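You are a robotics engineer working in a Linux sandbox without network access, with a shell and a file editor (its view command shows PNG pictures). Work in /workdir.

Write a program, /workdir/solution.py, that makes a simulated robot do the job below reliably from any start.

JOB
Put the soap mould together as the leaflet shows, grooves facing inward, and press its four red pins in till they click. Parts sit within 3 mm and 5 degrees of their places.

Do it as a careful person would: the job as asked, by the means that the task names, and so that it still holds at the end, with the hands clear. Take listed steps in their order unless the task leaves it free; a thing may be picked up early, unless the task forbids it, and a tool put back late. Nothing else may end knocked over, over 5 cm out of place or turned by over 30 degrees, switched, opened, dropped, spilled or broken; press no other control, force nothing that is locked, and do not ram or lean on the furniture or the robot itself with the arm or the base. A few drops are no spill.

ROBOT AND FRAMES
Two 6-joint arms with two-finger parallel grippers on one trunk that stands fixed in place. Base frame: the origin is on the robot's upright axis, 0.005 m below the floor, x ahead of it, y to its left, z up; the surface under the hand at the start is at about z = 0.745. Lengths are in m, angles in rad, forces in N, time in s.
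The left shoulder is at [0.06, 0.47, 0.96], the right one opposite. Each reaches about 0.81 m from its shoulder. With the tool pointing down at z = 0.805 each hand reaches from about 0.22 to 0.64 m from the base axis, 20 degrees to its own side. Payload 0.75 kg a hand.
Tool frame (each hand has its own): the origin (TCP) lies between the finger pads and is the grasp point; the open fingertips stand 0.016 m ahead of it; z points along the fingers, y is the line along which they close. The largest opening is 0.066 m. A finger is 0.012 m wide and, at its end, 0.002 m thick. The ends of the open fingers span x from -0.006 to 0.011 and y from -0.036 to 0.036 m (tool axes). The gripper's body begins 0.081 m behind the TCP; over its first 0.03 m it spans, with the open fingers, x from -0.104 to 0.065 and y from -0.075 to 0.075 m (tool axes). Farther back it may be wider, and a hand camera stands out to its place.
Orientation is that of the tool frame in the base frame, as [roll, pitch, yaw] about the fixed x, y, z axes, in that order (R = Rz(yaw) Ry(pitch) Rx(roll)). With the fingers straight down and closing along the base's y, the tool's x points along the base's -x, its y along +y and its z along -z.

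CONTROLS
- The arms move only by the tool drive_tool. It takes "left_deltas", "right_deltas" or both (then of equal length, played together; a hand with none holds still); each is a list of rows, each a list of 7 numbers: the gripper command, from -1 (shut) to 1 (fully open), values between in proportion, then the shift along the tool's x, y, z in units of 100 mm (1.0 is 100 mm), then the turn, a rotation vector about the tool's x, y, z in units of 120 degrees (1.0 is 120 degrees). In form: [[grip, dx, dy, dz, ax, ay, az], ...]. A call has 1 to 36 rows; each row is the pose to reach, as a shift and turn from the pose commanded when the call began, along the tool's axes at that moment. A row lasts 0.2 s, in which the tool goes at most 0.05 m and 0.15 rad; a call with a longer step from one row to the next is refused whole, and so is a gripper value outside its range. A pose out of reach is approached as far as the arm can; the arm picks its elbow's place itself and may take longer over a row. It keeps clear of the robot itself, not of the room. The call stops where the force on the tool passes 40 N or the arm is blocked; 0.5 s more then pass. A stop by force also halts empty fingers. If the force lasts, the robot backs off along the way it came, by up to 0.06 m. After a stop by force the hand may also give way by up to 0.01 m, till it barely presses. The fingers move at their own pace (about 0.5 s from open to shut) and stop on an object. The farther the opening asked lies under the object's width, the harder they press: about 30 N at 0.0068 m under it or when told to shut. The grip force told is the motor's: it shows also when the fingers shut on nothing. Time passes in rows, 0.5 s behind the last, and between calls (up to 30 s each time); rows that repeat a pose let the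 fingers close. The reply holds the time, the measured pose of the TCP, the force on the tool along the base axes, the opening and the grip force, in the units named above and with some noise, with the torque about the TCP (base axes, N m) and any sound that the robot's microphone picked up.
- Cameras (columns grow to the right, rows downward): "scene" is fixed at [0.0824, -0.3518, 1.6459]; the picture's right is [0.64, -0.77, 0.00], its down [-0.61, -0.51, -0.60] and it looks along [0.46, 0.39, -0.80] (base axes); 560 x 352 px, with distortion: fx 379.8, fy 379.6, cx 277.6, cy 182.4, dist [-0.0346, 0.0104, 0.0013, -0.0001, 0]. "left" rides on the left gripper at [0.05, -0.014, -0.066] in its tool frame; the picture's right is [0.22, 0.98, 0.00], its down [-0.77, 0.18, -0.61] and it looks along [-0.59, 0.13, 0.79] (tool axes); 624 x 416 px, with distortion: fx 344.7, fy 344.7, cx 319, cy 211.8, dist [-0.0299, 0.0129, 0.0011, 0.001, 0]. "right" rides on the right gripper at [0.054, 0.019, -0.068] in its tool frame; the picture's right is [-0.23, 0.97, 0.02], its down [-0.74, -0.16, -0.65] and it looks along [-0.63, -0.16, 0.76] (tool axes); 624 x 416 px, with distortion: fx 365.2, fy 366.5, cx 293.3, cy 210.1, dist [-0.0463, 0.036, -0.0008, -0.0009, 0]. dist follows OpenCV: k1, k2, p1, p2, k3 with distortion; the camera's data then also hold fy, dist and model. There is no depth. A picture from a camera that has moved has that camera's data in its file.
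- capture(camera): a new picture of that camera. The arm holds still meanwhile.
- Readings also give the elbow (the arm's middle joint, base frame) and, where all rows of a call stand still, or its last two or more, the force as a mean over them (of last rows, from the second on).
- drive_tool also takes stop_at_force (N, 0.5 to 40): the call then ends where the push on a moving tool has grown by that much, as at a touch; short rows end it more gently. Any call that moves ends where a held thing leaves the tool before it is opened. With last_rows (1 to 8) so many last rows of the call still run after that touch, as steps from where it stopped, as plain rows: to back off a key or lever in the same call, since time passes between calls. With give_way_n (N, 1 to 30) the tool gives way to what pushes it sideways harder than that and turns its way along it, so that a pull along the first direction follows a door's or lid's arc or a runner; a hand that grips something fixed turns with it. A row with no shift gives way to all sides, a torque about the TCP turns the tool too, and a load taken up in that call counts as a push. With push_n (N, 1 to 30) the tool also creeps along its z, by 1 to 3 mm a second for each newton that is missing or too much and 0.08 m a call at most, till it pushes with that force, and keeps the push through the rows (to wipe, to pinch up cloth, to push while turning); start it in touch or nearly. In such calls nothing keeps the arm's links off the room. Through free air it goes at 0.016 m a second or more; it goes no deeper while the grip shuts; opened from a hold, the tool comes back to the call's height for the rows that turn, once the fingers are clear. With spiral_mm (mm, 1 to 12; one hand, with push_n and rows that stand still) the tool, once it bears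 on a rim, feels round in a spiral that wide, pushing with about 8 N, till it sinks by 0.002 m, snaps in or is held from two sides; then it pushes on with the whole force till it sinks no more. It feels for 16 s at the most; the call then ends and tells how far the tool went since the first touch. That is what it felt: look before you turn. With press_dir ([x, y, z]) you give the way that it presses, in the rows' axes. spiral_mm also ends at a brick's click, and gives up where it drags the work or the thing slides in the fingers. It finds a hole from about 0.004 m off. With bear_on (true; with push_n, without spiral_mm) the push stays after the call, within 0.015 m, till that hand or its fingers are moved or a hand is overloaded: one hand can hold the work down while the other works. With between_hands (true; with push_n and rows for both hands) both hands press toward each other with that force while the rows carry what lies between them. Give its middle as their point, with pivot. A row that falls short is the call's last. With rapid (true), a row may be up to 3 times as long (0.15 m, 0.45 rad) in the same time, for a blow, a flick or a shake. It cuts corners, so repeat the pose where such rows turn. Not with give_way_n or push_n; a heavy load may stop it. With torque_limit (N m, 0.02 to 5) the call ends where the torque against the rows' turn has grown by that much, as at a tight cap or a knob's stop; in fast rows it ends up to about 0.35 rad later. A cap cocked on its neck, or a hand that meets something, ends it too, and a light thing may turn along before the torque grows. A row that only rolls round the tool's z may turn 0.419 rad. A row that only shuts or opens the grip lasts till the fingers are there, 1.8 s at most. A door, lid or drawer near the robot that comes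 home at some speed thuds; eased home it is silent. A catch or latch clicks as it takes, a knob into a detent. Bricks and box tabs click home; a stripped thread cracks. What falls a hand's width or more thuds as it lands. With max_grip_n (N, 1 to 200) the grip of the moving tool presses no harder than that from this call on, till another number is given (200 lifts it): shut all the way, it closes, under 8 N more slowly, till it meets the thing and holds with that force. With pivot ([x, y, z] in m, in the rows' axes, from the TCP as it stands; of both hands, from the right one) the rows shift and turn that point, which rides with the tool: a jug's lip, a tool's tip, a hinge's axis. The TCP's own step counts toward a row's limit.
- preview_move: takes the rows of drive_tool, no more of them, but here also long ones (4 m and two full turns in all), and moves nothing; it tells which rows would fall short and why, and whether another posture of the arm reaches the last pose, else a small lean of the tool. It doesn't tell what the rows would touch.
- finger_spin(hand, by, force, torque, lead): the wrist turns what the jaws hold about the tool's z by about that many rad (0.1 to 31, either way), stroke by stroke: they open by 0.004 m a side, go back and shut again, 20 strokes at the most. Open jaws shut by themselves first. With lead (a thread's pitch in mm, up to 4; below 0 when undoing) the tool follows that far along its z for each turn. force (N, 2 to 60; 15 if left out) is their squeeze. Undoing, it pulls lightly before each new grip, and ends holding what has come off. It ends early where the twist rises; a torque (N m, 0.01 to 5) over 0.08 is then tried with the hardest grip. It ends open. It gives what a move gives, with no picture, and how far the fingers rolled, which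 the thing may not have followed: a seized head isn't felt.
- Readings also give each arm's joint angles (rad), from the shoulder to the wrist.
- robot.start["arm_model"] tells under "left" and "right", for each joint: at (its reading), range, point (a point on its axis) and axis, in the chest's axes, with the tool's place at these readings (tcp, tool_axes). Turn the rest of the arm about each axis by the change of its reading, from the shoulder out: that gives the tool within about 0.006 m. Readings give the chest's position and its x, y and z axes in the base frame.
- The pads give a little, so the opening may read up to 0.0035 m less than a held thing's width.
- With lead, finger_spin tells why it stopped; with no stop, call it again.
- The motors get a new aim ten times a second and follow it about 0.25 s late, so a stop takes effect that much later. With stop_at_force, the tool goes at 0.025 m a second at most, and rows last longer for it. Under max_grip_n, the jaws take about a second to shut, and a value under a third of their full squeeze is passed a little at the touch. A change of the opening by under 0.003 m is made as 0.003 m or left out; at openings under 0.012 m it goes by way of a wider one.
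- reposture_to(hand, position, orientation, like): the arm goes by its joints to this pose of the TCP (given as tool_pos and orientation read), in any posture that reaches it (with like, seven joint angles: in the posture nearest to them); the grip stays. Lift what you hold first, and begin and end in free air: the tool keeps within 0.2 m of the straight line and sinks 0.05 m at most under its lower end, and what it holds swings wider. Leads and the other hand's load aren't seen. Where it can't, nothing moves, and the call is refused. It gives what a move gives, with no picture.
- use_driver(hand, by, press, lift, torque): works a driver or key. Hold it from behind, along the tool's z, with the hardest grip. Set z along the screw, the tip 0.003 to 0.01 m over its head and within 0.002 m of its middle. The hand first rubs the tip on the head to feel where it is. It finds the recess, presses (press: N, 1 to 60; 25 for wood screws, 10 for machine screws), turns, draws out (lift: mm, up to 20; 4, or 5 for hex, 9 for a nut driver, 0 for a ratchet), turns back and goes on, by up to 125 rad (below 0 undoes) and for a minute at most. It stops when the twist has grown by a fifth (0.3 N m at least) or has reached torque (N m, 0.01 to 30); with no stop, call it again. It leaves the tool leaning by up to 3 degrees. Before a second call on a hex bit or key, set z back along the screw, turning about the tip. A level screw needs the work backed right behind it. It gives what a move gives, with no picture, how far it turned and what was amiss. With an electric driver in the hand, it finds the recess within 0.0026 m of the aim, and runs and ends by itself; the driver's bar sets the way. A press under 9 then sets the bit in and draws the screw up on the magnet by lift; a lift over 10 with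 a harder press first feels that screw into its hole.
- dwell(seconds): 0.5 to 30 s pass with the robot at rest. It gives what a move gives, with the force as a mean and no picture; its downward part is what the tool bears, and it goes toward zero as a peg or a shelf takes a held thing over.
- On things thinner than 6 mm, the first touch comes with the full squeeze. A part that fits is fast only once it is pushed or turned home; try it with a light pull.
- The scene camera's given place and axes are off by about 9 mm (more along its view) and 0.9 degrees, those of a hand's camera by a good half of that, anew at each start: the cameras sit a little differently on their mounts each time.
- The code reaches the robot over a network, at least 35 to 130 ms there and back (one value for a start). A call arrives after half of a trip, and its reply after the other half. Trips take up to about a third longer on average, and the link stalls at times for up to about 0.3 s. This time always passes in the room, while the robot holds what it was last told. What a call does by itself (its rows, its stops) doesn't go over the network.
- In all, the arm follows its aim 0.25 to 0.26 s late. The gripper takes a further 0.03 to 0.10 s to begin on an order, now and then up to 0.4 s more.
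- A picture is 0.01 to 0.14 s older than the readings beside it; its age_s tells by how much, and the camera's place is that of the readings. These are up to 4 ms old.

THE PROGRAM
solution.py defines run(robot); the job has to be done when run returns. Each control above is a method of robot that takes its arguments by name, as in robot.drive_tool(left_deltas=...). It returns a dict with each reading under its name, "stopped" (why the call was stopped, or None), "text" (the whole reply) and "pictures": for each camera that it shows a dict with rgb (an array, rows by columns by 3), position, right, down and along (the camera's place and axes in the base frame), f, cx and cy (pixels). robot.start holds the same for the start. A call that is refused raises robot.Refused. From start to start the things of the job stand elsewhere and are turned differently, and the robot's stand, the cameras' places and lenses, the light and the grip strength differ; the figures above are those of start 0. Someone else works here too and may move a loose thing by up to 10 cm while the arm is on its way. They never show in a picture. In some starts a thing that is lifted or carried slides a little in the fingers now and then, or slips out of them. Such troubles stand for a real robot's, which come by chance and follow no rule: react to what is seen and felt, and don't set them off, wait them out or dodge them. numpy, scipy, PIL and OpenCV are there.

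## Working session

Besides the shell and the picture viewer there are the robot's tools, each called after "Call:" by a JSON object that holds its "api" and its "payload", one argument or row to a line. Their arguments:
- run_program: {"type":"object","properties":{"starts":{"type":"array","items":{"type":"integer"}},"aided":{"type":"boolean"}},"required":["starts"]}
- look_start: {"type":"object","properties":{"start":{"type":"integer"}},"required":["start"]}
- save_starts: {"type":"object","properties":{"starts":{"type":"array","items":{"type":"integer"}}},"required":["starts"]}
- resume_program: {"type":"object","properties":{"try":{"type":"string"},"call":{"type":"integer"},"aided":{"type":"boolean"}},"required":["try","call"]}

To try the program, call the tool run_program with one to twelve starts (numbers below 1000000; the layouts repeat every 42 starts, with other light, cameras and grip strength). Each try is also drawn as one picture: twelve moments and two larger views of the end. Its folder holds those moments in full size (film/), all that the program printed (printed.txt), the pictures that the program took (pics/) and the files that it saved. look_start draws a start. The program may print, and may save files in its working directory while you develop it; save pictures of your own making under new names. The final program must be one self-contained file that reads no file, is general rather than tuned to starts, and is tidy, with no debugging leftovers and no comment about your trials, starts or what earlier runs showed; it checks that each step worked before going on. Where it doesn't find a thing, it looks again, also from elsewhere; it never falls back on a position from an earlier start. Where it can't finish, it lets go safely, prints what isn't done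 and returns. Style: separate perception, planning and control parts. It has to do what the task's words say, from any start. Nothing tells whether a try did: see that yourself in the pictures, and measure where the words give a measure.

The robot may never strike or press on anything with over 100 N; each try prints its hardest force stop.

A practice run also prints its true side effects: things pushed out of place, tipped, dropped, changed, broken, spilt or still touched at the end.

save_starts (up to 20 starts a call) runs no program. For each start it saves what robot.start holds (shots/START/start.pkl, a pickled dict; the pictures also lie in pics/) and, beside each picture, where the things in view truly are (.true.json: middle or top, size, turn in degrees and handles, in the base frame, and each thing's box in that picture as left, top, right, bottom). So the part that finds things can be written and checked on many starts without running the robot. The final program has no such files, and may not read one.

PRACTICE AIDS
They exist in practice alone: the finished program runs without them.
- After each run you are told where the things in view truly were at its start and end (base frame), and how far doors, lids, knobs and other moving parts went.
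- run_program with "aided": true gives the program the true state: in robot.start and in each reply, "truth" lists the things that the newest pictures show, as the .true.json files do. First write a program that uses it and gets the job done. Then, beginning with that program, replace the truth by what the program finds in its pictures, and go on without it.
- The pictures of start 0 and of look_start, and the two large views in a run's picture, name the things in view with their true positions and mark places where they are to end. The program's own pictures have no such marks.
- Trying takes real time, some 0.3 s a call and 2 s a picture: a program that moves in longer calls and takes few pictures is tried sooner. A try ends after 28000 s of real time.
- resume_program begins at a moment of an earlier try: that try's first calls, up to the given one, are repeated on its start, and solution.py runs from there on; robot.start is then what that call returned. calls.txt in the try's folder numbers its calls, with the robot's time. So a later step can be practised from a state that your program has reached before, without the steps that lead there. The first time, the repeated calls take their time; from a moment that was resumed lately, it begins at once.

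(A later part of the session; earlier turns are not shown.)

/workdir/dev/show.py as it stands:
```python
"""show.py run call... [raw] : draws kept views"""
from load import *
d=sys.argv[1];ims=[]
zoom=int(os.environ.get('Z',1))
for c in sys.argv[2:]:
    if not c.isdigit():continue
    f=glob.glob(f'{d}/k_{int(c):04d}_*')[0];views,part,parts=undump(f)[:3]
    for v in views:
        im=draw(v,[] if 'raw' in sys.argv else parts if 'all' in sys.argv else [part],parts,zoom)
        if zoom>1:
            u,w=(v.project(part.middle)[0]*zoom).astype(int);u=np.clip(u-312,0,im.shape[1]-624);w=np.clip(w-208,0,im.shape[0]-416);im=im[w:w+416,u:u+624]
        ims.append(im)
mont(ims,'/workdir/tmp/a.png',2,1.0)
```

```bash
cd /workdir && cat src/a_*.py src/b_*.py src/g_*.py
```

```text
"""Assembles the soap mould: long walls, short walls, pins, long dividers, short dividers.

Both arms are first calibrated on pictures of the mould's base. One hand then carries each part,
by way of the table or of the other hand where reach demands it, while the free hand's camera
watches it into its place.

Sections: geometry, models, perception, planning, control, and the job itself.
"""
import itertools
from contextlib import suppress
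from dataclasses import dataclass

import cv2
import numpy as np
from scipy.optimize import least_squares, linear_sum_assignment
from scipy.spatial.transform import Rotation

MM = 1e-3
DEG = np.pi / 180
SIDES = ("left", "right")


class Setback(Exception):
    """A step did not work out; the caller may look again and retry."""


# ==================================================================================================
# Geometry: poses are 4 x 4 matrices; a twist is a shift and a rotation vector along the base axes
# ==================================================================================================

def frame(rotation=np.eye(3), position=(0, 0, 0)):
    rotation, position = np.asarray(rotation), np.asarray(position)
    pose = np.zeros(np.broadcast_shapes(rotation.shape[:-2], position.shape[:-1]) + (4, 4))
    pose[..., :3, :3], pose[..., :3, 3], pose[..., 3, 3] = rotation, position, 1
    return pose


def shift(x=0.0, y=0.0, z=0.0):
    return frame(position=np.stack(np.broadcast_arrays(x, y, z), -1))


def turn(axis, angle):
    i, j = {"x": (1, 2), "y": (2, 0), "z": (0, 1)}[axis]
    pose = np.zeros(np.shape(angle) + (4, 4)) + np.eye(4)
    pose[..., i, i] = pose[..., j, j] = np.cos(angle)
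    pose[..., j, i], pose[..., i, j] = np.sin(angle), -np.sin(angle)
    return pose


def inverse(pose):
    back = np.swapaxes(pose[..., :3, :3], -1, -2)
    return frame(back, -(back @ pose[..., :3, 3:])[..., 0])


def apply(pose, points):
    """Points (n x 3, or a single one) carried by a pose or by each of a stack of poses."""
    points = np.asarray(points, float)
    if points.ndim == 1:
        return pose[..., :3, :3] @ points + pose[..., :3, 3]
    return points @ np.swapaxes(pose[..., :3, :3], -1, -2) + pose[..., None, :3, 3]


def nudge(pose, twist):
    """The pose shifted, and turned about its own origin, by a twist."""
    twist = np.asarray(twist, float)
    spin = Rotation.from_rotvec(twist[..., 3:]).as_matrix()
    return frame(spin @ pose[..., :3, :3], pose[..., :3, 3] + twist[..., :3])


def offset(pose, origin):
    """The twist that nudges origin to pose."""
    spin = Rotation.from_matrix(pose[..., :3, :3] @ np.swapaxes(origin[..., :3, :3], -1, -2))
    return np.concatenate([pose[..., :3, 3] - origin[..., :3, 3], spin.as_rotvec()], -1)


def length(vectors):
    return np.linalg.norm(vectors, axis=-1)


def unit(vectors):
    return vectors / (length(vectors)[..., None] + 1e-12)


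def grid(*axes):
    """All combinations of the given values, one to a row."""
    return np.stack(np.meshgrid(*axes, indexing="ij"), -1).reshape(-1, len(axes))


def span(reach, step):
    """Evenly spaced values from -reach to reach, with 0 among them."""
    count = int(round(reach / step))
    return np.arange(-count, count + 1) * step


def yaw_of(pose):
    return np.arctan2(pose[..., 1, 0], pose[..., 0, 0])


def box_distance(points, low, high):
    """Signed distance of points from an axis-aligned box."""
    beyond = np.maximum(low - points, points - high)
    x, y, z = beyond[..., 0], beyond[..., 1], beyond[..., 2]
    outside = np.sqrt(np.maximum(x, 0) ** 2 + np.maximum(y, 0) ** 2 + np.maximum(z, 0) ** 2)
    return outside + np.minimum(np.maximum(np.maximum(x, y), z), 0)


def box_entry(origin, rays, low, high):
    """How far rays go till they enter an axis-aligned box (inf if never), and the same per axis."""
    a, b = (low - origin) / rays, (high - origin) / rays
    near, far = np.minimum(a, b), np.maximum(a, b)
    enter = np.maximum(np.maximum(near[..., 0], near[..., 1]), near[..., 2])
    leave = np.minimum(np.minimum(far[..., 0], far[..., 1]), far[..., 2])
    return np.where((enter < leave) & (leave > 0), enter, np.inf), near
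# ==================================================================================================
# Models: the arms and hands
# ==================================================================================================

SHOULDER = {"left": (0.06, 0.47, 0.96), "right": (0.06, -0.47, 0.96)}
UPPER_ARM, ELBOW_CRANK, FOREARM, WRIST_TO_TCP = 0.30585, 0.19595, 0.3, 0.1998
JOINT_LOW = np.array([-1.9, -1.0, 0.48, -2.4, 0.28, -2.97])  # well off the ends and singularities
JOINT_HIGH = np.array([1.9, 1.2, 2.6, 2.4, 2.12, 2.97])
REST = np.array([0, -0.4, 2.15, 0, 1.3, 0])  # a posture out of the way
PLATFORM = np.array([[-1, -1, 0], [0.183, 1, 0.826]])  # kept free round the robot's body
FINGERTIP = 0.016  # ahead of the TCP
FULL_OPENING, EMPTY_OPENING = 0.066, 0.0009

# Expected size of the errors that calibration finds: joint zeros, shoulder mount, camera mount.
ERROR_SPREAD = np.array([0.012] * 3 + [0.035] * 3 + [0.005, 0.005, 0.002, 0.004, 0.004]
                        + [0.005] * 3 + [0.005] * 3)

# Cross-sections of a finger: z, half width, inner face, outer face (from the edge of the opening).
FINGER = np.array([[16, 6, 0, 2.2], [0, 12, 1.2, 7.5], [-20, 20, 2.8, 14], [-42, 29, 4.5, 21],
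                   [-55, 28, 5.5, 25], [-62, 20, 5.5, 25], [-73, 20, 5.5, 25]]) * MM
FINGER_BALLS = np.array([[0, 2, 10, 8], [0, 4, -1, 12], [0, 7, -15, 17], [-10, 11, -34, 18],
                         [10, 11, -34, 18], [0, 14, -58, 26]]) * MM
# Balls (x, y, z, radius) round the gripper's rail, its motor, the wrist and the spare camera.
HAND_BALLS = np.array(
    [[x, y, -85, 19] for x in (-14, 12) for y in (-62, -37, -12, 12, 37, 62)]
    + [[-14, 0, -116, 32], [0, 0, -155, 42], [0, 0, -200, 40], [-55, 0, -125, 18]]
    + [[x, y, z, 17] for x, z in ((-103, -112), (-82, -121)) for y in (-11, 11)]) * MM


def link_frames(joints):
    """The frames of the six joints and of the TCP, from the shoulder."""
    q = np.moveaxis(np.asarray(joints), -1, 0)
    steps = (turn("z", q[0]), turn("y", q[1] + ELBOW_CRANK),
             shift(z=UPPER_ARM) @ turn("y", q[2] - ELBOW_CRANK), shift(z=FOREARM) @ turn("z", q[3]),
             turn("y", q[4]), turn("z", q[5]), shift(z=WRIST_TO_TCP))
    return list(itertools.accumulate(steps, np.matmul))


def solve_joints(tcp):
    """Elbow-up joint angles for TCP poses from the shoulder; the arm is straight where too short."""
    wrist = tcp[..., :3, 3] - WRIST_TO_TCP * tcp[..., :3, 2]
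    x, y, z = np.moveaxis(wrist, -1, 0)
    cosine = (x * x + y * y + z * z - UPPER_ARM ** 2 - FOREARM ** 2) / (2 * UPPER_ARM * FOREARM)
    waist, bend = np.arctan2(y, x), np.arccos(np.clip(cosine, -1, 1))
    lean = (np.arctan2(np.hypot(x, y), z)
            - np.arctan2(FOREARM * np.sin(bend), UPPER_ARM + FOREARM * np.cos(bend)))
    rest = turn("y", -lean - bend) @ turn("z", -waist) @ tcp
    return np.stack([waist, lean - ELBOW_CRANK, bend + ELBOW_CRANK,
                     np.arctan2(rest[..., 1, 2], rest[..., 0, 2]),
                     np.arccos(np.clip(rest[..., 2, 2], -1, 1)),
                     np.arctan2(rest[..., 2, 1], -rest[..., 2, 0])], -1)


def joint_margin(joints):
    """How far the tightest joint lies inside its working range."""
    return np.minimum(joints - JOINT_LOW, JOINT_HIGH - joints).min(-1)


def finger_points(opening, heights):
    """Points on the edges of the two fingers (2 x n x 3) at these heights along the tool's z."""
    half, inner, outer = (np.interp(-heights, -FINGER[:, 0], FINGER[:, k]) for k in (1, 2, 3))
    points = np.concatenate([np.c_[x, y + opening / 2, heights]
                             for x in (-half, half) for y in (inner, outer)])
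    return np.array([points, points * [1, -1, 1]])


class Arm:
    """What is known of one arm: its calibration and its present posture."""

    def __init__(self, side, eye, picture):
        self.side, self.nominal_eye = side, eye
        self.picture = picture  # any one from its camera, for the lens's data
        self.joints = np.zeros(6)
        self.opening = FULL_OPENING
        self.load, self.hold = None, np.eye(4)  # the part in the hand, and its pose from the TCP
        self.failures = 0  # setbacks with the present grasp
        self.set_errors(np.zeros(len(ERROR_SPREAD)))

    @property
    def rest(self):
        """The posture out of the way, turned a little inward."""
        return REST - [0.15 * np.sign(SHOULDER[self.side][1]), 0, 0, 0, 0, 0]

    def set_errors(self, errors):
        self.errors = errors
        self.mount = nudge(shift(*SHOULDER[self.side]), np.r_[errors[6:11], 0])
        self.eye = nudge(self.nominal_eye, errors[11:])

    def tool(self, joints=None):
        """Where the TCP truly is at these joint readings."""
        joints = self.joints if joints is None else joints
        return self.mount @ link_frames(joints + self.errors[:6])[-1]

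    def camera(self, joints=None):
        return self.tool(joints) @ self.eye

    def solve(self, tool):
        return solve_joints(inverse(self.mount) @ tool) - self.errors[:6]

    def jacobian(self, point):
        """The twist (6 x 6, about a point) that each joint gives in the present posture."""
        links = self.mount @ np.array(link_frames(self.joints + self.errors[:6])[:6])
        axes = links[range(6), :3, [2, 1, 1, 2, 1, 2]]
        return np.c_[np.cross(axes, point - links[:, :3, 3]), axes].T

    def hand_balls(self, opening):
        """Balls (x, y, z, radius) round the hand, in the tool's frame; the fingers' come first."""
        fingers = FINGER_BALLS + [0, opening / 2, 0, 0]
        camera = np.r_[apply(self.eye, [0, 0, -0.012]), 0.016]
        return np.vstack([fingers, fingers * [1, -1, 1, 1], camera, HAND_BALLS])

    def clears(self, part, grasps):
        """For which grasps, given in the part's frame, the hand's body stays off the part."""
        body = self.hand_balls(0)[2 * len(FINGER_BALLS):]
        return (part.distance(apply(part.pose @ grasps, body[:, :3])) - body[:, 3]).min(1) > 0.004

    def balls(self, joints=None, opening=None, loaded=False):
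        """Centres and radii of coarse balls round the whole arm, in one posture or in many."""
        joints = self.joints if joints is None else joints
        hand = self.hand_balls(self.opening if opening is None else opening)
        if loaded and self.load:
            load = self.load.balls()
            hand = np.r_[hand, np.c_[apply(self.hold, load[:, :3]), load[:, 3]]]
        links = link_frames(joints + self.errors[:6])
        forearm = np.outer(np.linspace(0, 0.85 * FOREARM, 7), [0, 0, 1])
        centres = np.concatenate([apply(self.mount @ links[-1], hand[:, :3]),
                                  apply(self.mount @ links[2], forearm)], -2)
        return centres, np.r_[hand[:, 3], [0.045] * len(forearm)]
# ==================================================================================================
# Planning: ways through free air, and places to look from
# ==================================================================================================

ELBOW_ROOM = 0.025  # kept from everything in free air
JOINT_PACE = np.array([1.6, 1.6, 1.3, 1.0, 1.0, 1.0])  # relative time that a radian takes


def travel(start, goal):
    return length((goal - start) * JOINT_PACE)


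def gap_between(first, second):
    """The gap between two sets of balls, or between each pair of many."""
    (a, a_radii), (b, b_radii) = first, second
    squares = (a * a).sum(-1)[..., :, None] + (b * b).sum(-1)[..., None, :] - 2 * a @ b.swapaxes(-1, -2)
    return (np.sqrt(np.abs(squares)) - a_radii[:, None] - b_radii).min((-1, -2))


def rooms(bench, arm, joints):
    """In each of these postures, the room to the things, over the table and to the other arm."""
    balls = arm.balls(joints, loaded=True)
    aloft = (balls[0][..., 2] - balls[1]).min(-1) - bench.table - WALL_HEIGHT * MM  # over things unknown
    apart = gap_between(balls, bench.other(arm).balls(loaded=True))
    return np.stack([bench.clearance(*balls), aloft, apart], -1)


def joint_path(corners, step):
    legs = [np.linspace(a, b, int(travel(a, b) / step) + 2)[1:] for a, b in zip(corners, corners[1:])]
    return np.vstack([corners[0], *legs])


def plan_transit(bench, arm, goal):
    """Postures by way of which the arm gets to the goal without touching anything, or None."""
    start, lift = arm.joints, np.array([0, -1, 0, 0, 0, 0])
    ends, vias = rooms(bench, arm, np.array([start, goal])), [[]]
    for amount in (0.08, 0.16, 0.3, 0.5):
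        first, last = start + amount * lift, goal + amount * lift
        vias += [[first], [last], [(first + last) / 2], [first, last]]
        for waist in (start[0], goal[0], 0):
            vias.append([first, np.r_[waist, REST[1:3], (start + goal)[3:] / 2], last])
    scatter = np.random.default_rng(0).normal(size=(40, 6)) * [0.3, 0.3, 0.3, 0.6, 0.4, 0.6]
    vias += [[start + 0.1 * lift, (start + goal) / 2 + 0.3 * lift + s, goal + 0.1 * lift] for s in scatter]
    tools = arm.tool(np.array([start, goal]))
    exits = arm.solve(np.array([tools @ shift(z=-0.07), shift(-0.05, 0, 0.05) @ tools, shift(z=0.07) @ tools]))
    vias += [[first, last] for first in (start, *exits[:, 0]) for last in (*exits[:, 1], goal)]
    vias += [[first, REST + 1.5 * s, last] for first, last in exits[:2] for s in scatter]
    ways = [np.array([start, *(np.clip(q, JOINT_LOW, JOINT_HIGH) for q in via), goal]) for via in vias]
    for way in sorted(ways, key=lambda way: travel(way[:-1], way[1:]).sum()):
        path = joint_path(way, 0.06)
        needed = (ends[:, None] + 0.06 * travel(way[[0, -1], None], path)[..., None]).min(0)
        if (rooms(bench, arm, path) > np.minimum(needed, ELBOW_ROOM) - 0.003).all():
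            return way
    return None


def plan_retreat(bench, arm):
    """The pose to which an open hand draws back from the other hand's load."""
    angle, distance = grid(np.arange(-45, 46, 15) * DEG, (0.05, 0.07, 0.09, 0.11)).T
    goals, halfway = (arm.tool() @ shift(far * np.sin(angle), 0, -far * np.cos(angle))
                      for far in (distance, distance / 3))
    other, postures = bench.other(arm), arm.solve(goals)
    free = np.minimum(rooms(bench, arm, postures).min(1), ELBOW_ROOM)
    free += np.minimum(gap_between(arm.balls(arm.solve(halfway)), other.balls()), 0.01)
    merit = free + np.minimum(joint_margin(postures), 0.05) - 0.01 * np.abs(angle) - 0.05 * distance
    return goals[merit.argmax()]


def viewpoints(arm, target, distances, slants):
    """Postures from which the camera has the target in the part of its picture that is free."""
    bearings = [(distance, slant, azimuth) for distance in distances for slant in np.multiply(slants, DEG)
                for azimuth in np.linspace(0, 2 * np.pi, int(24 * np.sin(slant)) + 1, endpoint=False)]
    distance, slant, azimuth = np.array(bearings).T[..., None]
    cameras = (shift(*target) @ turn("z", azimuth) @ turn("y", slant + np.pi) @ shift(z=-distance)
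               @ turn("z", np.arange(0, 360, 20) * DEG) @ turn("x", -0.25))
    joints = arm.solve(cameras.reshape(-1, 4, 4) @ inverse(arm.eye))
    return joints[joint_margin(joints) > 0.1]


def first_free(bench, arm, postures, others=()):
    """The first of these postures that has room, also when the other arm takes some other postures."""
    other, blocked = bench.other(arm), []
    for batch in np.array_split(postures, len(postures) // 40 + 1):
        x, y, _ = arm.tool(batch)[:, :3, 3].T
        free = (rooms(bench, arm, batch).min(1) > 1.2 * ELBOW_ROOM) & (x < 0.72) & (np.abs(y) < 0.6)
        for joints in others:
            free &= gap_between(arm.balls(batch), other.balls(joints, loaded=True)) > ELBOW_ROOM
        for posture in batch[free]:
            if all(travel(posture, each) > 0.8 for each in blocked):
                if not other.load or plan_transit(bench, arm, posture) is not None:
                    return posture
                blocked.append(posture)
    raise Setback(f"the {arm.side} hand finds no place to look from")


def plan_look(bench, arm, target, distance, earlier=()):
    """A handy posture to look down on a target, from another direction than the earlier views."""
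    postures = viewpoints(arm, target, (distance, 1.3 * distance), (0, 12, 24, 36, 48))
    sight = arm.camera(postures)[:, :3, 3] - target
    cost = 0.3 * travel(arm.joints, postures) - 3 * unit(sight)[:, 2] + 2 * length(sight) / distance
    for view in earlier:
        cost += 4 * np.maximum(0.55 - length(unit(sight) - unit(view.pose[:3, 3] - target)), 0)
    return first_free(bench, arm, postures[np.argsort(cost + 2 * bench.whim(len(cost)))])


def levers(points, pivot):
    """How each point moves (3 x 6) with a twist about the pivot."""
    return np.array([np.c_[np.eye(3), np.cross(point - pivot, np.eye(3))] for point in points])


def plan_watch(bench, arm, others, part=None):
    """A posture from which to measure best where a part is; by default, the other hand's load.

    The other arm will take the given postures; the first of them is the one that matters most.
    """
    holder, lens = bench.other(arm), View(arm.picture, [arm], arm)
    part = part or Part(holder.load.kind, holder.tool(others[0]) @ holder.hold, holder.load.scale)
    scene = [other for other in bench.resting if other is not part]
    rows = part.shape.outline(np.array([1.0, 0, 1]))
    rows = rows[np.linspace(0, len(rows) - 1, 36).astype(int)]
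    points, tangents = apply(part.pose, rows[:, :3] * part.scale), rows[:, 3:6] @ part.pose[:3, :3].T
    postures = viewpoints(arm, part.middle, (0.15, 0.19, 0.24, 0.3, 0.38), (15, 30, 42, 54, 64, 73))
    cameras = arm.camera(postures)
    local, rays = apply(inverse(cameras), points), cameras[:, None, :3, 3] - points
    pixels, directions, distances = lens.pixels(local), unit(rays), length(rays)
    shows = np.all([lens.shows(pixels + step) for step in grid((-12, 12), (-12, 12))], 0)
    for centre, radius in zip(*holder.balls(others[0])):
        along = np.clip((directions * (centre - points)).sum(-1), 0, distances)
        shows &= length(points + along[..., None] * directions - centre) > 1.15 * radius
    for k, point in enumerate(points):
        shows[:, k] &= cast_rays(point, directions[:, k], scene)[0] > distances[:, k]
    normals = np.cross(tangents, directions) * (shows / (0.002 * distances))[..., None]
    slopes = np.einsum("nka,kai->nki", normals, levers(points, part.pose[:3, 3]))
    prior = hold_spread(holder.tool(others[0]), part)
    covariance = np.linalg.inv(slopes.swapaxes(1, 2) @ slopes + np.linalg.inv(prior))
    marks = levers(apply(part.pose, part.marks[:-1]), part.pose[:3, 3]) * [[1], [1], [0.6]]
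    variance = np.einsum("mai,nij,maj->nm", marks, covariance, marks, optimize=True)
    sight = directions.mean(1)
    grazing = np.maximum(0.5 - np.abs(sight @ part.pose[:3, 1]), 0) * (part.kind != "pin")
    grazing += 1.5 * np.maximum(0.42 - sight[:, 2], 0)  # against the room's edges
    grazing += 3 * np.maximum(0.62 - sight[:, 2], 0) * (part.kind == "long divider")  # white on white
    cost = np.sqrt(variance.max(1)) / MM + 0.025 * travel(arm.joints, postures) + grazing - 0.4 * shows.mean(1)
    posture = first_free(bench, arm, postures[np.argsort(cost + 2 * bench.whim(len(cost)))], others)
    k = np.argmin(length(postures - posture)); note(" watcher", np.sqrt(variance[k].max()) / MM, shows[k].mean(), rays[k].mean(0) @ part.pose[:3, :3] / MM)  #DBG
    return posture


def plan_calibration(bench, arm, count):
    """Postures that show the base and together tell most about the arm's errors, in a handy order."""
    middle = bench.base.middle
    postures = viewpoints(arm, middle, (0.2, 0.27, 0.36), (0, 15, 30, 45))
    centres, radii = arm.balls(postures)
    safe = (centres[..., 2] - radii).min(1) > bench.table + 0.11
    safe &= (apply(inverse(bench.base.pose), centres)[..., 1] + radii).max(1) < 0.1
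    postures = postures[safe & (np.abs(postures[:, 3]) < 1.6)]
    postures = postures[rooms(bench, arm, postures).min(1) > 0.05]
    errors, cameras = arm.errors, arm.camera(postures)
    changed = [motion @ cameras for motion in (*shift(*0.03 * np.eye(3)), turn("z", 0.03))]
    changed.append(frame(cameras[:, :3, :3], middle + 1.03 * (cameras[:, :3, 3] - middle)))
    for change in np.diag(ERROR_SPREAD):
        arm.set_errors(errors + change)
        changed.append(arm.camera(postures))
    arm.set_errors(errors)
    slopes = [offset(poses, cameras) / np.repeat(CAMERA_SLACK, 3) for poses in changed]
    gains = np.einsum("ink,jnk,n->nij", slopes, slopes, 0.25 / length(cameras[:, :3, 3] - middle))
    known, chosen = np.eye(len(slopes)), []
    for _ in range(count):
        worth = np.linalg.slogdet(known + gains)[1]
        worth[chosen] = -np.inf
        chosen.append(worth.argmax())
        known += gains[chosen[-1]]
    chosen.sort(key=lambda k: postures[k, 5])
    trip = [postures[chosen.pop(0)]]
    while chosen:
        trip.append(postures[chosen.pop(travel(trip[-1], postures[chosen]).argmin())])
    return trip
```

```bash
cd /workdir && cat src/h_*.py
```

```text
# ==================================================================================================
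# Planning: grasps, and the route of a part from the table to its seat
# ==================================================================================================

HOVER = 0.06  # how far over a grasp or a seat the straight moves begin
HAND_OVER_COST, PUT_DOWN_COST = 4.0, 4.5
LEANS = np.array([0, 4, 7, 10, 13]) * DEG  # a long wall let go at such a lean settles upright
SHAFT_HOLDS = 32, 22  # where a pin may be taken by its shaft, in mm from its point
FINGER_LEVELS = np.array([16, 12, 8, 4, 0, -5, -10, -16, -23, -32, -42, -52]) * MM


@dataclass
class Grasps:
    """Ways to hold a part: the TCP's poses in the part's frame, the widths gripped, and costs."""
    poses: np.ndarray
    widths: np.ndarray
    costs: np.ndarray

    def __getitem__(self, index):
        return Grasps(self.poses[index], self.widths[index], self.costs[index])


def bar_grasps(part):
    """Grasps over any long edge or face of a wall or divider, tilted along its length."""
    size_x, size_y, size_z = part.size
    places = span(size_x / 2 - (0.032 if "wall" in part.kind else 0.014), 0.014)
    tilts = -41, -35, -27, -15, 0, 15, 27, 35, 41
    across = grid(places, tilts, (0, 180), [0], (0.021, 0.014), [size_y], [size_z])
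    below = grid(span(0.04, 0.04), (-50, -25, 0, 25, 50), (0, 180), [180], [0.015], [size_y], [size_z])
    flat = grid(span(0.04, 0.04), (-20, 0, 20), (0, 180), (-90, 90), [min(size_y, 0.011)], [size_z], [size_y])
    place, tilt, flip, roll, depth, width, height = np.vstack([across, below, flat]).T
    poses = (shift(place, 0, size_z / 2) @ turn("x", roll * DEG) @ shift(z=height / 2 - depth)
             @ turn("y", np.pi + tilt * DEG) @ turn("z", flip * DEG) @ shift(z=-FINGERTIP))
    lever = 0.055 if "wall" in part.kind else 0.06
    return Grasps(poses, width, (place / lever) ** 2 + (tilt / 50) ** 2 + 0.7 * (depth < 0.02))


def pin_grasps(part):
    """Grasps on the head, which serve to set the pin, and on the shaft, which serve to pass it on."""
    heights = np.array([PIN_LENGTH - HEAD_LENGTH / 2, *SHAFT_HOLDS]) * MM * part.scale
    height, tilt, flip, roll = grid(heights, (0, 25, 40, 48, 54, 60, 72, 85, 100, 115, 130), (0, 180),
                                    (0, 90, 180, 270)).T
    head = height == heights[0]
    poses = (shift(z=height) @ turn("z", roll * DEG) @ turn("y", np.pi + tilt * DEG) @ turn("z", flip * DEG)
             @ shift(z=np.where(head, 0.005, 0.0035) - FINGERTIP))
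    return Grasps(poses, 2 * np.where(head, HEAD_RADIUS, PIN_RADIUS) * MM * part.scale, 1.0 * ~head)


def grasps_of(part):
    return pin_grasps(part) if part.kind == "pin" else bar_grasps(part)


def grasp_of(arm):
    """The grasp by which an arm holds its load."""
    return Grasps(inverse(arm.hold)[None], np.array([arm.opening + 0.002]), np.zeros(1))


def shortage(value, enough, least):
    """A cost that grows to 1 as a value falls from enough to the least that will do."""
    return np.where(value < least, np.inf, (np.maximum(enough - value, 0) / (enough - least)) ** 2)


def reach_costs(arm, tools, margin):
    """Costs of the postures for these tool poses and for hovering over them."""
    costs = [shortage(joint_margin(arm.solve(shift(z=z) @ tools)), 0.35, margin) for z in (0, HOVER + 0.03)]
    return 1.5 * np.maximum(*costs)


def stretch_costs(arm, tools):
    """Costs of fine work at these tool poses: the straighter the arm, the less sure its moves."""
    return 28 * shortage(arm.solve(shift(z=0.03) @ tools)[..., 2], 1.1, 0.33)


def body_costs(bench, arm, tools, least, ignore=()):
    """Costs of coming near the robot's platform, or near the things with anything but the fingers."""
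    centres, radii = arm.balls(arm.solve(tools), 0.025)
    body, to_platform = slice(2 * len(FINGER_BALLS), None), box_distance(centres, *PLATFORM) - radii
    gaps = np.minimum(bench.clearance(centres[:, body], radii[body], ignore), to_platform.min(1))
    return shortage(gaps, 0.022, least)


def lowest_tip(tools, openings):
    """The height of the lowest corner of the fingertips."""
    _, half_width, _, thickness = FINGER[0]
    up = tools[..., 2, :]
    return (up[..., 3] + FINGERTIP * up[..., 2] - half_width * np.abs(up[..., 0])
            - (openings / 2 + thickness) * np.abs(up[..., 1]))


def finger_room(bench, tools, openings, ignore, levels=FINGER_LEVELS):
    """How far the fingers stay from the things near them as they come straight down to these poses."""
    points = finger_points(0, levels).reshape(-1, 3)
    outward = np.outer(np.repeat([0.5, -0.5], len(points) // 2), [0, 1, 0])
    points = apply(tools, points + openings[:, None, None] * outward)
    points = np.concatenate([points + [0, 0, z] for z in (0, 0.008, 0.02, 0.035)], 1)
    return bench.clearance(points, 0, ignore, table=False)


def pick_variants(part):
    """The poses, from where a part rests, into which the closing fingers may turn it; and their costs."""
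    if part.kind == "pin":
        swivels, leans = np.vstack([grid([0], sorted(span(42, 7), key=abs)),
                                    grid((-20, 20, -35, 35), (0, -12, 12))]).T * DEG
        pivot = inverse(part.pose) @ shift(*apply(part.pose, [0, 0, np.mean(SHAFT_HOLDS) * MM]))
        rolls = turn("z", np.arctan2(part.pose[2, 1], part.pose[2, 0]) + leans)
        return pivot @ turn("z", swivels) @ inverse(pivot) @ rolls, 4 * np.abs(leans) + 15 * np.abs(swivels)
    leans = np.array([0, -8, 8, -15, 15, -22, 22] if "wall" in part.kind else [0, -4, 4, -8, 8]) * DEG
    pivot = shift(z=part.size[2] / 2) @ shift(*0.008 * part.pose[2, :3])
    return pivot @ turn("x", leans) @ inverse(pivot), 2 * (leans != 0) + (leans / (8 * DEG)) ** 2


def pick_openings(bench, part, tools, widths):
    """For each grasp, the opening that best clears the part and its neighbours, and a cost."""
    margins, costs = np.array([0.007, 0.005, 0.0035, 0.0025]), []
    if part.kind == "pin":  # only its shaft swivels surely
        skew = np.abs(tools[:, :3, 1] @ part.pose[:3, 2])
        barred, widths = (skew > 0.1) & (widths > 0.01), widths + 0.026 * skew
    else:
        barred, widths = False, widths + 0.012 * np.abs(tools[:, 2, 1])
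    for margin in margins:
        tips = finger_room(bench, tools, widths + 2 * margin, [part], FINGER_LEVELS[:1])
        flanks = finger_room(bench, tools, widths + 2 * margin, [part])
        costs.append(3 * shortage(margin, 0.007, 0.002) + 4 * shortage(tips, 0.006, 0)
                     + 6 * shortage(flanks, 0.004, -0.003 if part.kind == "pin" else -0.009))
    return widths + 2 * margins[np.argmin(costs, 0)], np.where(barred, np.inf, np.min(costs, 0))


def pick_costs(bench, arm, part, grasps):
    """Costs (variants x grasps) of picking a part up; a variant is tried only where it may be better."""
    variants, extras = pick_variants(part)
    table = np.full((len(variants), len(grasps.poses)), np.inf)
    for k, (variant, extra) in enumerate(zip(variants, extras)):
        tools = part.pose @ variant @ grasps.poses
        costs = extra + reach_costs(arm, tools, 0.1) + shortage(-np.abs(tools[:, 2, 1]), -0.1, -0.75)
        costs += 3 * shortage(lowest_tip(tools, grasps.widths + 0.008) - bench.table, 0.001, -0.0045)
        if (left := costs < table.min(0)).any():
            costs[left] += body_costs(bench, arm, tools[left], 0.005)
        if (left := costs < table.min(0)).any():
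            table[k, left] = costs[left] + pick_openings(bench, part, tools[left], grasps.widths[left])[1]
    return table


def seat_variants(part):
    """The poses, from its seat, in which a part may be let go; and their costs."""
    if part.kind == "long wall":
        edge = shift(y=part.size[1] / 2)
        off_liner = shift(y=-(0.1 + LINER[2] * np.tan(LEANS)) * MM)
        return off_liner @ edge @ turn("x", -LEANS) @ inverse(edge), (LEANS > 0) + (LEANS / (8 * DEG)) ** 2
    steps = {"short wall": 1, "pin": 24}.get(part.kind, 2)
    return turn("z", np.arange(steps) * 2 * np.pi / steps), np.zeros(steps)


def place_costs(bench, arm, part, index, grasps, margin=0.1):
    """Costs (variants x grasps) of setting a part into a seat."""
    variants, extra = seat_variants(part)
    proud = shift(z=0.006 * (part.kind == "pin"))
    tools = ((proud @ bench.seat_pose(part.kind, index) @ variants)[:, None] @ grasps.poses).reshape(-1, 4, 4)
    costs = np.where(tools[:, 2, 2] < -0.35, np.repeat(extra, len(grasps.poses)) + 1 + tools[:, 2, 2], np.inf)
    if (left := np.isfinite(costs)).any():
        costs[left] += reach_costs(arm, tools[left], margin) + stretch_costs(arm, tools[left])
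    if (left := np.isfinite(costs)).any():
        costs[left] += body_costs(bench, arm, tools[left], 0.06 * margin)
    if (left := np.isfinite(costs)).any():
        openings = np.tile(grasps.widths, len(variants))[left] + 0.012
        costs[left] += shortage(finger_room(bench, tools[left], openings, [part]), 0.008, 0.035 * margin)
    return costs.reshape(len(variants), -1)


def plan_press(bench, pin):
    """The arm, and its pose, with the edge of its shut fingertips on a pin's head."""
    azimuth, tilt, flip = grid(np.arange(0, 360, 15), np.arange(8, 62, 4), (0, 180)).T * DEG
    tools = (shift(*pin.top) @ turn("z", azimuth) @ turn("y", np.pi - tilt)
             @ shift(-FINGER[0, 1], 0, -FINGERTIP) @ turn("z", flip))
    home = shift(z=-bench.misses(pin)[0, 2]) @ tools
    costs = np.array([reach_costs(arm, tools, 0.08) + body_costs(bench, arm, home, 0.004, [pin])
                      + 2 * tilt ** 2 + bench.whim(len(tools)) for arm in bench.arms])
    if not np.isfinite(costs.min()):
        raise Setback("no hand reaches the pin's head")
    hand, k = np.unravel_index(costs.argmin(), costs.shape)
    return bench.arms[hand], tools[k]


def meeting_poses(bench, part):
    """Poses between the arms at which a part may change hands."""
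    angles = grid(np.arange(0, 360, 30), (-90, -45, 0, 45, 90), np.arange(0, 360, 45)) * DEG
    angles = angles[(np.abs(angles[:, 1]) < 1) | (angles[:, 2] == 0)]
    attitudes = turn("z", angles[:, 0]) @ turn("y", angles[:, 1]) @ turn("x", angles[:, 2])
    places = shift(*grid([0.38], (-0.07, 0.07), [bench.table + 0.17]).T)
    return (places[:, None] @ attitudes @ shift(z=-part.size[2] / 2)).reshape(-1, 4, 4)


def meeting_costs(bench, arm, grasps, poses):
    """Costs (grasps x poses) of holding a part at meeting poses, and of drawing back from them."""
    tools = poses @ grasps.poses[:, None]
    costs = np.where(tools[..., 2, 2] < 0.15, 1 + tools[..., 2, 2], np.inf)
    for back in (0, HOVER):
        left = np.isfinite(costs)
        costs[left] += shortage(joint_margin(arm.solve(tools[left] @ shift(z=-back))), 0.5, 0.2)
    hand, left = arm.hand_balls(0.04), np.isfinite(costs)
    lowest = (apply(tools[left], hand[:, :3])[..., 2] - hand[:, 3]).min(1)
    costs[left] += shortage(lowest - bench.table, 0.12, 0.06)
    return costs


def hand_over_costs(bench, part, giver, given, taken):
    """Costs (given x taken grasps) of passing a part to the other hand."""
    def hands(arm, grasps, back):
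        balls = np.array([arm.hand_balls(width + 0.014) for width in grasps.widths])
        return apply(grasps.poses @ shift(z=-back), balls[..., :3]), balls[0, :, 3]

    poses, taker = meeting_poses(bench, part), bench.other(giver)
    coming = [hands(taker, taken, back) for back in np.linspace(0, HOVER, 4)]
    waiting, radii = hands(giver, given, 0)
    gaps = np.min([[gap_between((centres, radii), balls) for centres in waiting] for balls in coming], 0)
    taking = meeting_costs(bench, taker, taken, poses)
    best = np.array([(giving + taking).min(1) for giving in meeting_costs(bench, giver, given, poses)])
    return HAND_OVER_COST + 2 * shortage(gaps, 0.03, 0.008) + 0.3 * best


def plan_meeting(bench, giver, grasp):
    """The pose at which the giver is to hold its load out for the other hand to take it by a grasp."""
    taker, poses = bench.other(giver), meeting_poses(bench, giver.load)
    held = grasp_of(giver)
    costs = meeting_costs(bench, giver, held, poses)[0] + meeting_costs(bench, taker, grasp[None], poses)[0]
    giving, taking = giver.solve(poses @ held.poses), taker.solve(poses @ grasp.poses)
    costs += 0.15 * (travel(giver.joints, giving) + travel(taker.joints, taking)) + 0.5 * (1 - poses[:, 2, 2])
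    for k in np.argsort(costs)[:np.isfinite(costs).sum()]:
        balls = giver.balls(giving[k]), taker.balls(taking[k], grasp.widths + 0.014)
        free = min(bench.clearance(*giver.balls(giving[k], loaded=True)), bench.clearance(*balls[1]))
        if gap_between(*balls) > 0.004 and free > ELBOW_ROOM:
            return poses[k]
    raise Setback("the hands find no place to meet")


def resting_places(bench, part):
    """Poses in which a part may be put down on a free part of the table, and their costs."""
    x, y, yaw = grid(np.arange(0.26, 0.68, 0.05), np.arange(-0.42, 0.6, 0.06), np.arange(0, 360, 30)).T
    poses, balls = shift(x, y, bench.table) @ turn("z", yaw * DEG), part.balls()
    if part.kind == "pin":
        poses = poses @ shift(z=PIN_RADIUS * MM) @ turn("y", PIN_SLOPE - np.pi / 2)
    gaps = bench.clearance(apply(poses, balls[:, :3]), balls[:, 3], table=False)
    insets = np.array([min(map(bench.inset, marks)) for marks in apply(poses, part.marks)])
    costs = 3 * shortage(gaps, 0.08, 0.025) + 3 * shortage(insets, 0.1, 0.04) + bench.whim(len(poses))
    best = np.argsort(costs)[:400]
    return poses[best], costs[best] + PUT_DOWN_COST


def table_costs(bench, arm, tools, widths):
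    """Costs of holding a part by these tool poses while it rests on a free part of the table."""
    costs = 3 * shortage(lowest_tip(tools, widths + 0.008) - bench.table, 0.001, -0.003)
    costs += shortage(-tools[..., 2, 2], 0.7, 0.4)
    left = np.isfinite(costs)
    costs[left] += reach_costs(arm, tools[left], 0.1)
    return costs


def plan_put_down(bench, arm, poses, costs):
    """The cost and the tool's pose for putting its load down at the best of some resting places."""
    part, rolls = arm.load, np.arange(0, 360, 15 if arm.load.kind == "pin" else 90) * DEG
    if part.kind == "pin":
        variants, extra = turn("z", rolls), 0
    else:
        heights = np.abs(turn("x", rolls)[:, 2, :3]) @ part.size / 2
        variants = shift(z=heights) @ turn("x", rolls) @ shift(z=-heights[0])
        extra = 30 * (rolls != 0) + 60 * ("divider" in part.kind)
    tools = poses[:, None] @ variants @ inverse(arm.hold)
    costs = costs[:, None] + extra + table_costs(bench, arm, tools, arm.opening)
    if (left := np.isfinite(costs)).any():
        costs[left] += body_costs(bench, arm, tools[left], 0.005)
    return costs.min(), tools.reshape(-1, 4, 4)[costs.argmin()]


def plan_lay_aside(bench, arm):
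    """The tool's pose for putting down a load that is not wanted now."""
    cost, tool = plan_put_down(bench, arm, *resting_places(bench, arm.load))
    if not np.isfinite(cost):
        raise Setback(f"there is no room to put the {arm.load.kind} down")
    return tool


@dataclass
class Step:
    """The next thing to do with a part, and the cost of its whole route to a seat."""
    cost: float
    target: object  # a grasp, a pose of the tool or the index of a seat
    action: str
    arm: Arm
    part: Part


class Router:
    """Plans by which hands, grasps and halts on the table the parts of one kind go to their seats."""

    def __init__(self, bench, kind):
        self.bench, self.sample = bench, Part(kind, np.eye(4), bench.base.scale)
        grasps = grasps_of(self.sample)
        self.grasps = {arm: grasps[arm.clears(self.sample, grasps.poses)] for arm in bench.arms}
        self.passes = {arm: hand_over_costs(bench, self.sample, arm, own, self.grasps[bench.other(arm)])
                       for arm, own in self.grasps.items()}

    def onward(self, index, places, handling):
        """The costs of going on to a seat: from each hand's grasps, and from each resting place."""
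        bench, held, own = self.bench, {}, {}
        for arm, grasps in self.grasps.items():
            own[arm] = grasps.costs + 2 * bench.whim(len(grasps.costs))
            held[arm] = own[arm] + place_costs(bench, arm, self.sample, index, grasps).min(0)
        for arm in bench.arms * 3:
            resting = places + np.min([(handling[each] + held[each]).min(1) for each in bench.arms], 0)
            passed = (self.passes[arm] + held[bench.other(arm)]).min(1)
            halted = np.inf if "divider" in self.sample.kind else (handling[arm] + resting[:, None]).min(0)
            held[arm] = np.minimum(held[arm], own[arm] + np.minimum(passed, halted))
        return held, resting

    def steps_in_hand(self, arm, index, held, poses, resting):
        bench, part, other = self.bench, arm.load, self.bench.other(arm)
        passed = hand_over_costs(bench, part, arm, grasp_of(arm), self.grasps[other])[0] + held[other]
        fitted = place_costs(bench, arm, part, index, grasp_of(arm), 0.03).min()
        return [Step(fitted + 2 * arm.failures ** 2, index, "fit", arm, part),
                Step(passed.min() + arm.failures ** 2, self.grasps[other][passed.argmin()], "hand over", arm, part),
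                Step(*plan_put_down(bench, arm, poses, resting), "put down", arm, part)]

    def next_step(self, seats):
        """Shares the parts out among the open seats, and gives the step to begin with."""
        bench, kind, table = self.bench, self.sample.kind, []
        poses, places = resting_places(bench, self.sample)
        handling = {arm: table_costs(bench, arm, poses[:, None] @ grasps.poses, grasps.widths)
                    for arm, grasps in self.grasps.items()}
        onward = [self.onward(index, places, handling) for index in seats]
        for arm in [arm for arm in bench.arms if arm.load]:
            table.append([self.steps_in_hand(arm, index, held, poses, resting)
                          for index, (held, resting) in zip(seats, onward)])
        for part in [part for part in bench.loose if part.kind == kind]:
            picks = {arm: pick_costs(bench, arm, part, grasps).min(0) for arm, grasps in self.grasps.items()}
            totals = [{arm: picks[arm] + held[arm] for arm in picks} for held, _ in onward]
            table.append([[Step(costs.min(), self.grasps[arm][costs.argmin()], "pick", arm, part)
                           for arm, costs in total.items()] for total in totals])
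        table = [[min(steps, key=lambda step: step.cost) for steps in row] for row in table]
        costs = np.reshape([[min(step.cost, 999) for step in row] for row in table], (-1, len(seats)))
        note(" costs", costs)  #DBG
        ranked = [(table[j][k].action == "pick", k * ("long" in kind), costs[j, k], j, k)
                  for j, k in zip(*linear_sum_assignment(costs)) if costs[j, k] < 999]
        if not ranked or min(ranked)[0] and any(arm.load for arm in bench.arms):
            raise Setback(f"there is no way to put in a {kind}")
        *_, j, k = min(ranked)
        return table[j][k]


# ==================================================================================================
# Planning: making room, by drawing the base a little nearer or sliding the block off a pin
# ==================================================================================================

DRAW_COST, SLIDE_COST = 3.0, 3.0
LEEWAY = 0.038  # how far either may end from where it stood
FRICTION_RADIUS = 0.15  # the distance from the base's middle at which the table's friction acts


def far_side_cost(bench):
    wall = Part("long wall", np.eye(4), bench.base.scale)
    grasps = grasps_of(wall)
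    usable = [(arm, grasps[arm.clears(wall, grasps.poses)]) for arm in bench.arms]
    return min((place_costs(bench, arm, wall, 0, own) + own.costs).min() for arm, own in usable)


def drawn(base, hook, distance):
    """The base's pose after a point on it has been drawn some way toward the robot."""
    lever = np.array([-hook[1], hook[0]]) / FRICTION_RADIUS
    slide = np.linalg.solve(np.eye(2) + np.outer(lever, lever), [0, -distance])
    return base.pose @ shift(*slide) @ turn("z", lever @ slide / FRICTION_RADIUS)


def plan_hook(bench, arm, hook):
    """The tool's pose, and its cost, with the shut fingertips on the board just behind the liner."""
    azimuth, tilt, roll = grid(np.arange(-90, 91, 15), np.arange(15, 60, 5), np.arange(0, 360, 15)).T * DEG
    tools = turn("z", azimuth) @ turn("y", np.pi - tilt) @ turn("z", roll) @ shift(z=-FINGERTIP)
    tools = shift(*apply(bench.base.pose, hook + [0, 0.014, 0])) @ shift(z=-lowest_tip(tools, 0)) @ tools
    costs = reach_costs(arm, tools, 0.1) + body_costs(bench, arm, tools, 0.008)
    costs += 8 * (tools[:, :3, 2] @ bench.base.pose[:3, 1]) ** 2
    return tools[costs.argmin()], costs.min()


def plan_draw(bench):
    """The arm, its pose, the point on the liner's far edge and the distance to draw it; or None."""
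    base, pose = bench.base, bench.base.pose
    best, least = None, far_side_cost(bench)
    gaps = np.array([part.gap_to(base) for part in bench.loose])
    note("far side", least)  #DBG
    for along in span(0.09, 0.03) if least > DRAW_COST else ():
        hook = np.array([along, LINER[1] / 2 * MM, BOARD[2] * MM]) * base.scale
        tool, strain, arm = min(((*plan_hook(bench, arm, hook), arm) for arm in bench.arms), key=lambda plan: plan[1])
        for distance in np.arange(0.012, 0.06, 0.007):
            base.pose = drawn(base, hook, distance)
            stray = offset(base.pose, bench.homes["base"].pose)
            if length(stray[:2]) < LEEWAY and abs(stray[5]) < 20 * DEG:
                crowding = np.minimum(gaps, 0.012) - [part.gap_to(base) for part in bench.loose]
                cost = DRAW_COST + 0.2 * strain + far_side_cost(bench) + (crowding.max(initial=0) / 0.008) ** 2
                if cost < least:
                    best, least = (arm, tool, hook, distance), cost
            base.pose = pose
    note("draw", least, *((best[0].side, best[1][:3, 2], best[2] / MM, best[3] / MM) if best else ()))  #DBG
    return best


def easiest_pick(bench, part):
    grasps = grasps_of(part)
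    return min(pick_costs(bench, arm, part, grasps[arm.clears(part, grasps.poses)]).min() for arm in bench.arms)


def block_slides(bench, block):
    """The motions along the table that the block has room for, those that leave the pins freest first."""
    home = bench.homes.setdefault("block", Part("block", block.pose, block.scale))
    x, y, yaw = grid(span(0.04, 0.005), span(0.04, 0.005), span(0.16, 0.08)).T[:, None] * np.c_[0:1:4j]
    motions = shift(x, y) @ shift(*block.middle) @ turn("z", yaw) @ shift(*-block.middle)
    poses, costs = motions[-1] @ block.pose, 2 * np.hypot(x[-1], y[-1])
    insets = np.array([min(map(bench.inset, marks)) for marks in apply(np.r_[[block.pose], poses], block.marks)])
    free = (insets[1:] > min(insets[0], 0.03)) & (length(apply(motions[-1], block.middle) - home.middle) < LEEWAY)
    free &= np.abs(np.sin(yaw_of(poses) - yaw_of(home.pose))) < 0.3
    for part in bench.resting:
        if part is not block and part.gap_to(block) < 0.09:
            balls = part.balls()
            gaps = block.distance(apply(inverse(motions) @ part.pose, balls[:, :3])) - balls[:, 3]
            free &= gaps.min((0, 2)) > min(gaps[0].min(), 0.007) - 0.001
            if part.kind == "pin":
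                costs += shortage(gaps[-1], 0.05, -0.02).sum(1)
    return motions[-1, free][np.argsort(costs[free])]


def plan_slide(bench):
    """If the block makes a pin hard to take: the arm, the block, a grasp and the motion to slide it by."""
    for block in [part for part in bench.loose if part.kind == "block"]:
        near = [part for part in bench.loose if part.kind == "pin" and part.gap_to(block) < 0.03]
        if any(easiest_pick(bench, pin) > SLIDE_COST - 2 * bench.setbacks for pin in near):
            grasps = grasps_of(block)
            picks = [pick_costs(bench, arm, block, grasps)[0] + grasps.costs for arm in bench.arms]
            for motion in block_slides(bench, block)[:40]:
                tools = motion @ block.pose @ grasps.poses
                costs = np.add(picks, [body_costs(bench, arm, tools, 0.008) for arm in bench.arms])
                costs += shortage(finger_room(bench, tools, grasps.widths + 0.008, [block]), 0.008, 0.002)
                if length(apply(motion, block.middle) - block.middle) < 0.008:
                    break
                if np.isfinite(costs.min()):
                    hand, k = np.unravel_index(costs.argmin(), costs.shape)
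                    return bench.arms[hand], block, grasps[k], motion
    return None
```

```bash
cd /workdir && grep -B2 "CAUGHT" runs/029_start10/notes.txt | grep " AT \|mould" | head -44 | cut -c1-130; export OPENBLAS_NUM_THREADS=1; python dev/show.py runs/029_start10 332 412 all
```

```text
 312  517.8   mould 0.749 [0.0 -0.0 -0.2] [0.5 0.6 0.5 0.1] [0.8 0.9 0.8 -0.9]
 312  517.8  AT 20.521 [0.5 -1.1 2.8 0.8 -0.1 0.1] push 1.449 
 321  522.8   mould 0.752 [0.2 0.1 0.8] [0.6 0.5 0.6 -0.8] [0.7 0.9 0.7 -0.8]
 321  522.8  AT 20.521 [0.8 0.2 -2.3 0.2 0.9 0.3] push 0.534 
 332  529.6   mould 0.744 [0.4 -0.1 0.7] [1.2 -1.0 1.2 -1.0] [0.8 0.9 0.8 -0.8]
 332  529.6  AT 20.521 [1.1 1.1 -9.0 -0.1 0.6 0.5] push 0.693 
 347  539.6   mould 0.745 [0.0 -0.0 -1.5] [1.3 -2.4 1.3 -0.7] [0.7 0.8 0.7 -0.7]
 347  539.6  AT 20.521 [1.5 0.6 -12.4 0.2 0.6 0.6] push 5.663 
 391  571.5   mould 0.758 [0.1 -0.1 0.3] [1.2 -2.4 1.2 -0.1] [0.8 0.4 0.8 -0.5]
 391  571.5  AT 20.521 [0.7 0.5 0.6 0.1 1.1 0.2] push -3.866 
 402  578.1   mould 0.760 [0.2 -0.1 0.3] [1.4 -2.2 1.4 0.4] [1.3 0.3 1.3 -0.8]
 402  578.1  AT 20.521 [-0.0 0.4 -1.7 -0.3 0.5 0.2] push 3.864 
 412  584.2   mould 0.743 [0.1 0.0 -1.0] [1.8 -3.2 1.7 0.3] [1.5 0.1 1.5 -1.0]
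 412  584.2  AT 20.521 [1.4 -0.0 -6.9 0.6 0.1 0.3] push 2.740 
 423  591.1   mould 0.756 [0.1 0.2 0.9] [1.9 -4.1 1.8 -0.3] [1.1 0.4 1.1 -0.6]
 423  591.1  AT 20.521 [1.4 1.1 -10.5 0.2 -0.1 0.6] push 0.863 
 455  615.0   mould 0.758 [0.1 0.1 -0.4] [2.5 -5.4 2.4 0.3] [0.4 -0.1 0.4 0.1]
 455  615.0  AT 42.255 [-1.7 1.6 1.1 -3.2 0.8 -6.7] push 6.643 
 475  627.7   mould 0.717 [-0.1 -0.2 -3.5] [2.3 -5.0 2.2 0.5] [0.7 -0.0 0.7 -0.1]
 475  627.7  AT 20.521 [0.5 0.5 1.4 0.0 1.5 -0.1] push 0.443 
 485  633.9   mould 0.697 [0.2 -0.0 1.3] [1.9 -5.0 1.8 -0.6] [0.4 0.2 0.4 0.2]
 485  633.9  AT 20.521 [1.4 -0.7 -4.3 0.0 -0.8 0.2] push 2.089 
 500  643.8   mould 0.715 [0.0 0.0 0.0] [2.0 -4.6 2.0 0.3] [0.5 0.2 0.5 0.1]
 500  643.8  AT 20.521 [0.1 1.2 -8.0 -0.6 1.3 0.4] push 0.135 
 514  653.1   mould 0.597 [-0.3 -0.1 0.1] [2.4 -5.7 2.3 1.3] [0.5 0.2 0.5 0.1]
 514  653.1  AT 20.521 [-0.6 1.4 -11.6 -0.8 1.6 0.2] push 4.022 
 551  678.9   mould 0.731 [0.1 -0.0 -0.4] [0.8 -6.8 0.7 0.0] [0.4 -0.5 0.4 0.3]
 551  678.9  AT 20.521 [2.3 -2.5 0.9 0.7 0.0 0.2] push 2.644 
 560  684.3   mould 0.770 [0.1 0.0 0.9] [0.8 -6.7 0.7 0.8] [0.6 -0.5 0.6 0.2]
 560  684.3  AT 20.521 [-1.1 0.3 -0.9 -1.9 1.7 0.1] push 4.091 
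 572  692.1   mould 0.732 [0.0 0.2 2.0] [0.0 -7.1 -0.0 -1.0] [0.3 -0.3 0.3 0.4]
 572  692.1  AT 20.521 [1.0 0.3 1.1 -1.3 1.2 3.2] push 8.546 
 584  701.1   mould 0.587 [0.1 0.1 -0.4] [-0.2 -7.0 -0.2 -0.9] [0.3 -0.1 0.3 0.4]
 584  701.1  AT 20.521 [1.0 -0.5 -5.4 -1.2 1.4 0.2] push 2.146 
 618  726.3   mould 0.729 [0.0 0.0 -0.7] [1.4 -7.0 1.3 0.5] [0.1 1.1 0.1 0.2]
 618  726.3  AT 42.255 [-1.6 1.5 1.0 -2.0 1.6 -8.2] push 4.864 
 634  736.5   mould 0.757 [0.0 -0.2 -2.4] [0.4 -6.9 0.3 0.9] [0.5 0.8 0.5 -0.1]
 634  736.5  AT 20.521 [-0.2 -1.2 3.7 0.2 -0.2 0.1] push 2.719 
 644  742.9   mould 0.758 [0.3 0.2 2.4] [-0.3 -6.9 -0.4 -0.0] [0.1 0.9 0.1 0.2]
 644  742.9  AT 20.521 [0.8 -0.0 1.0 0.5 -0.5 3.4] push 6.985 
 653  749.4   mould 0.610 [0.0 0.1 0.2] [-0.2 -6.9 -0.3 0.5] [0.2 0.8 0.2 0.2]
 653  749.4  AT 20.521 [-1.4 0.1 -6.1 -1.4 0.3 0.2] push 3.934 
 664  756.5   mould 0.604 [0.0 -0.0 -0.6] [0.2 -6.4 0.1 -0.0] [0.1 0.7 0.1 0.3]
 664  756.5  AT 20.521 [0.7 0.2 -8.8 -0.1 0.7 0.4] push 3.579 
```

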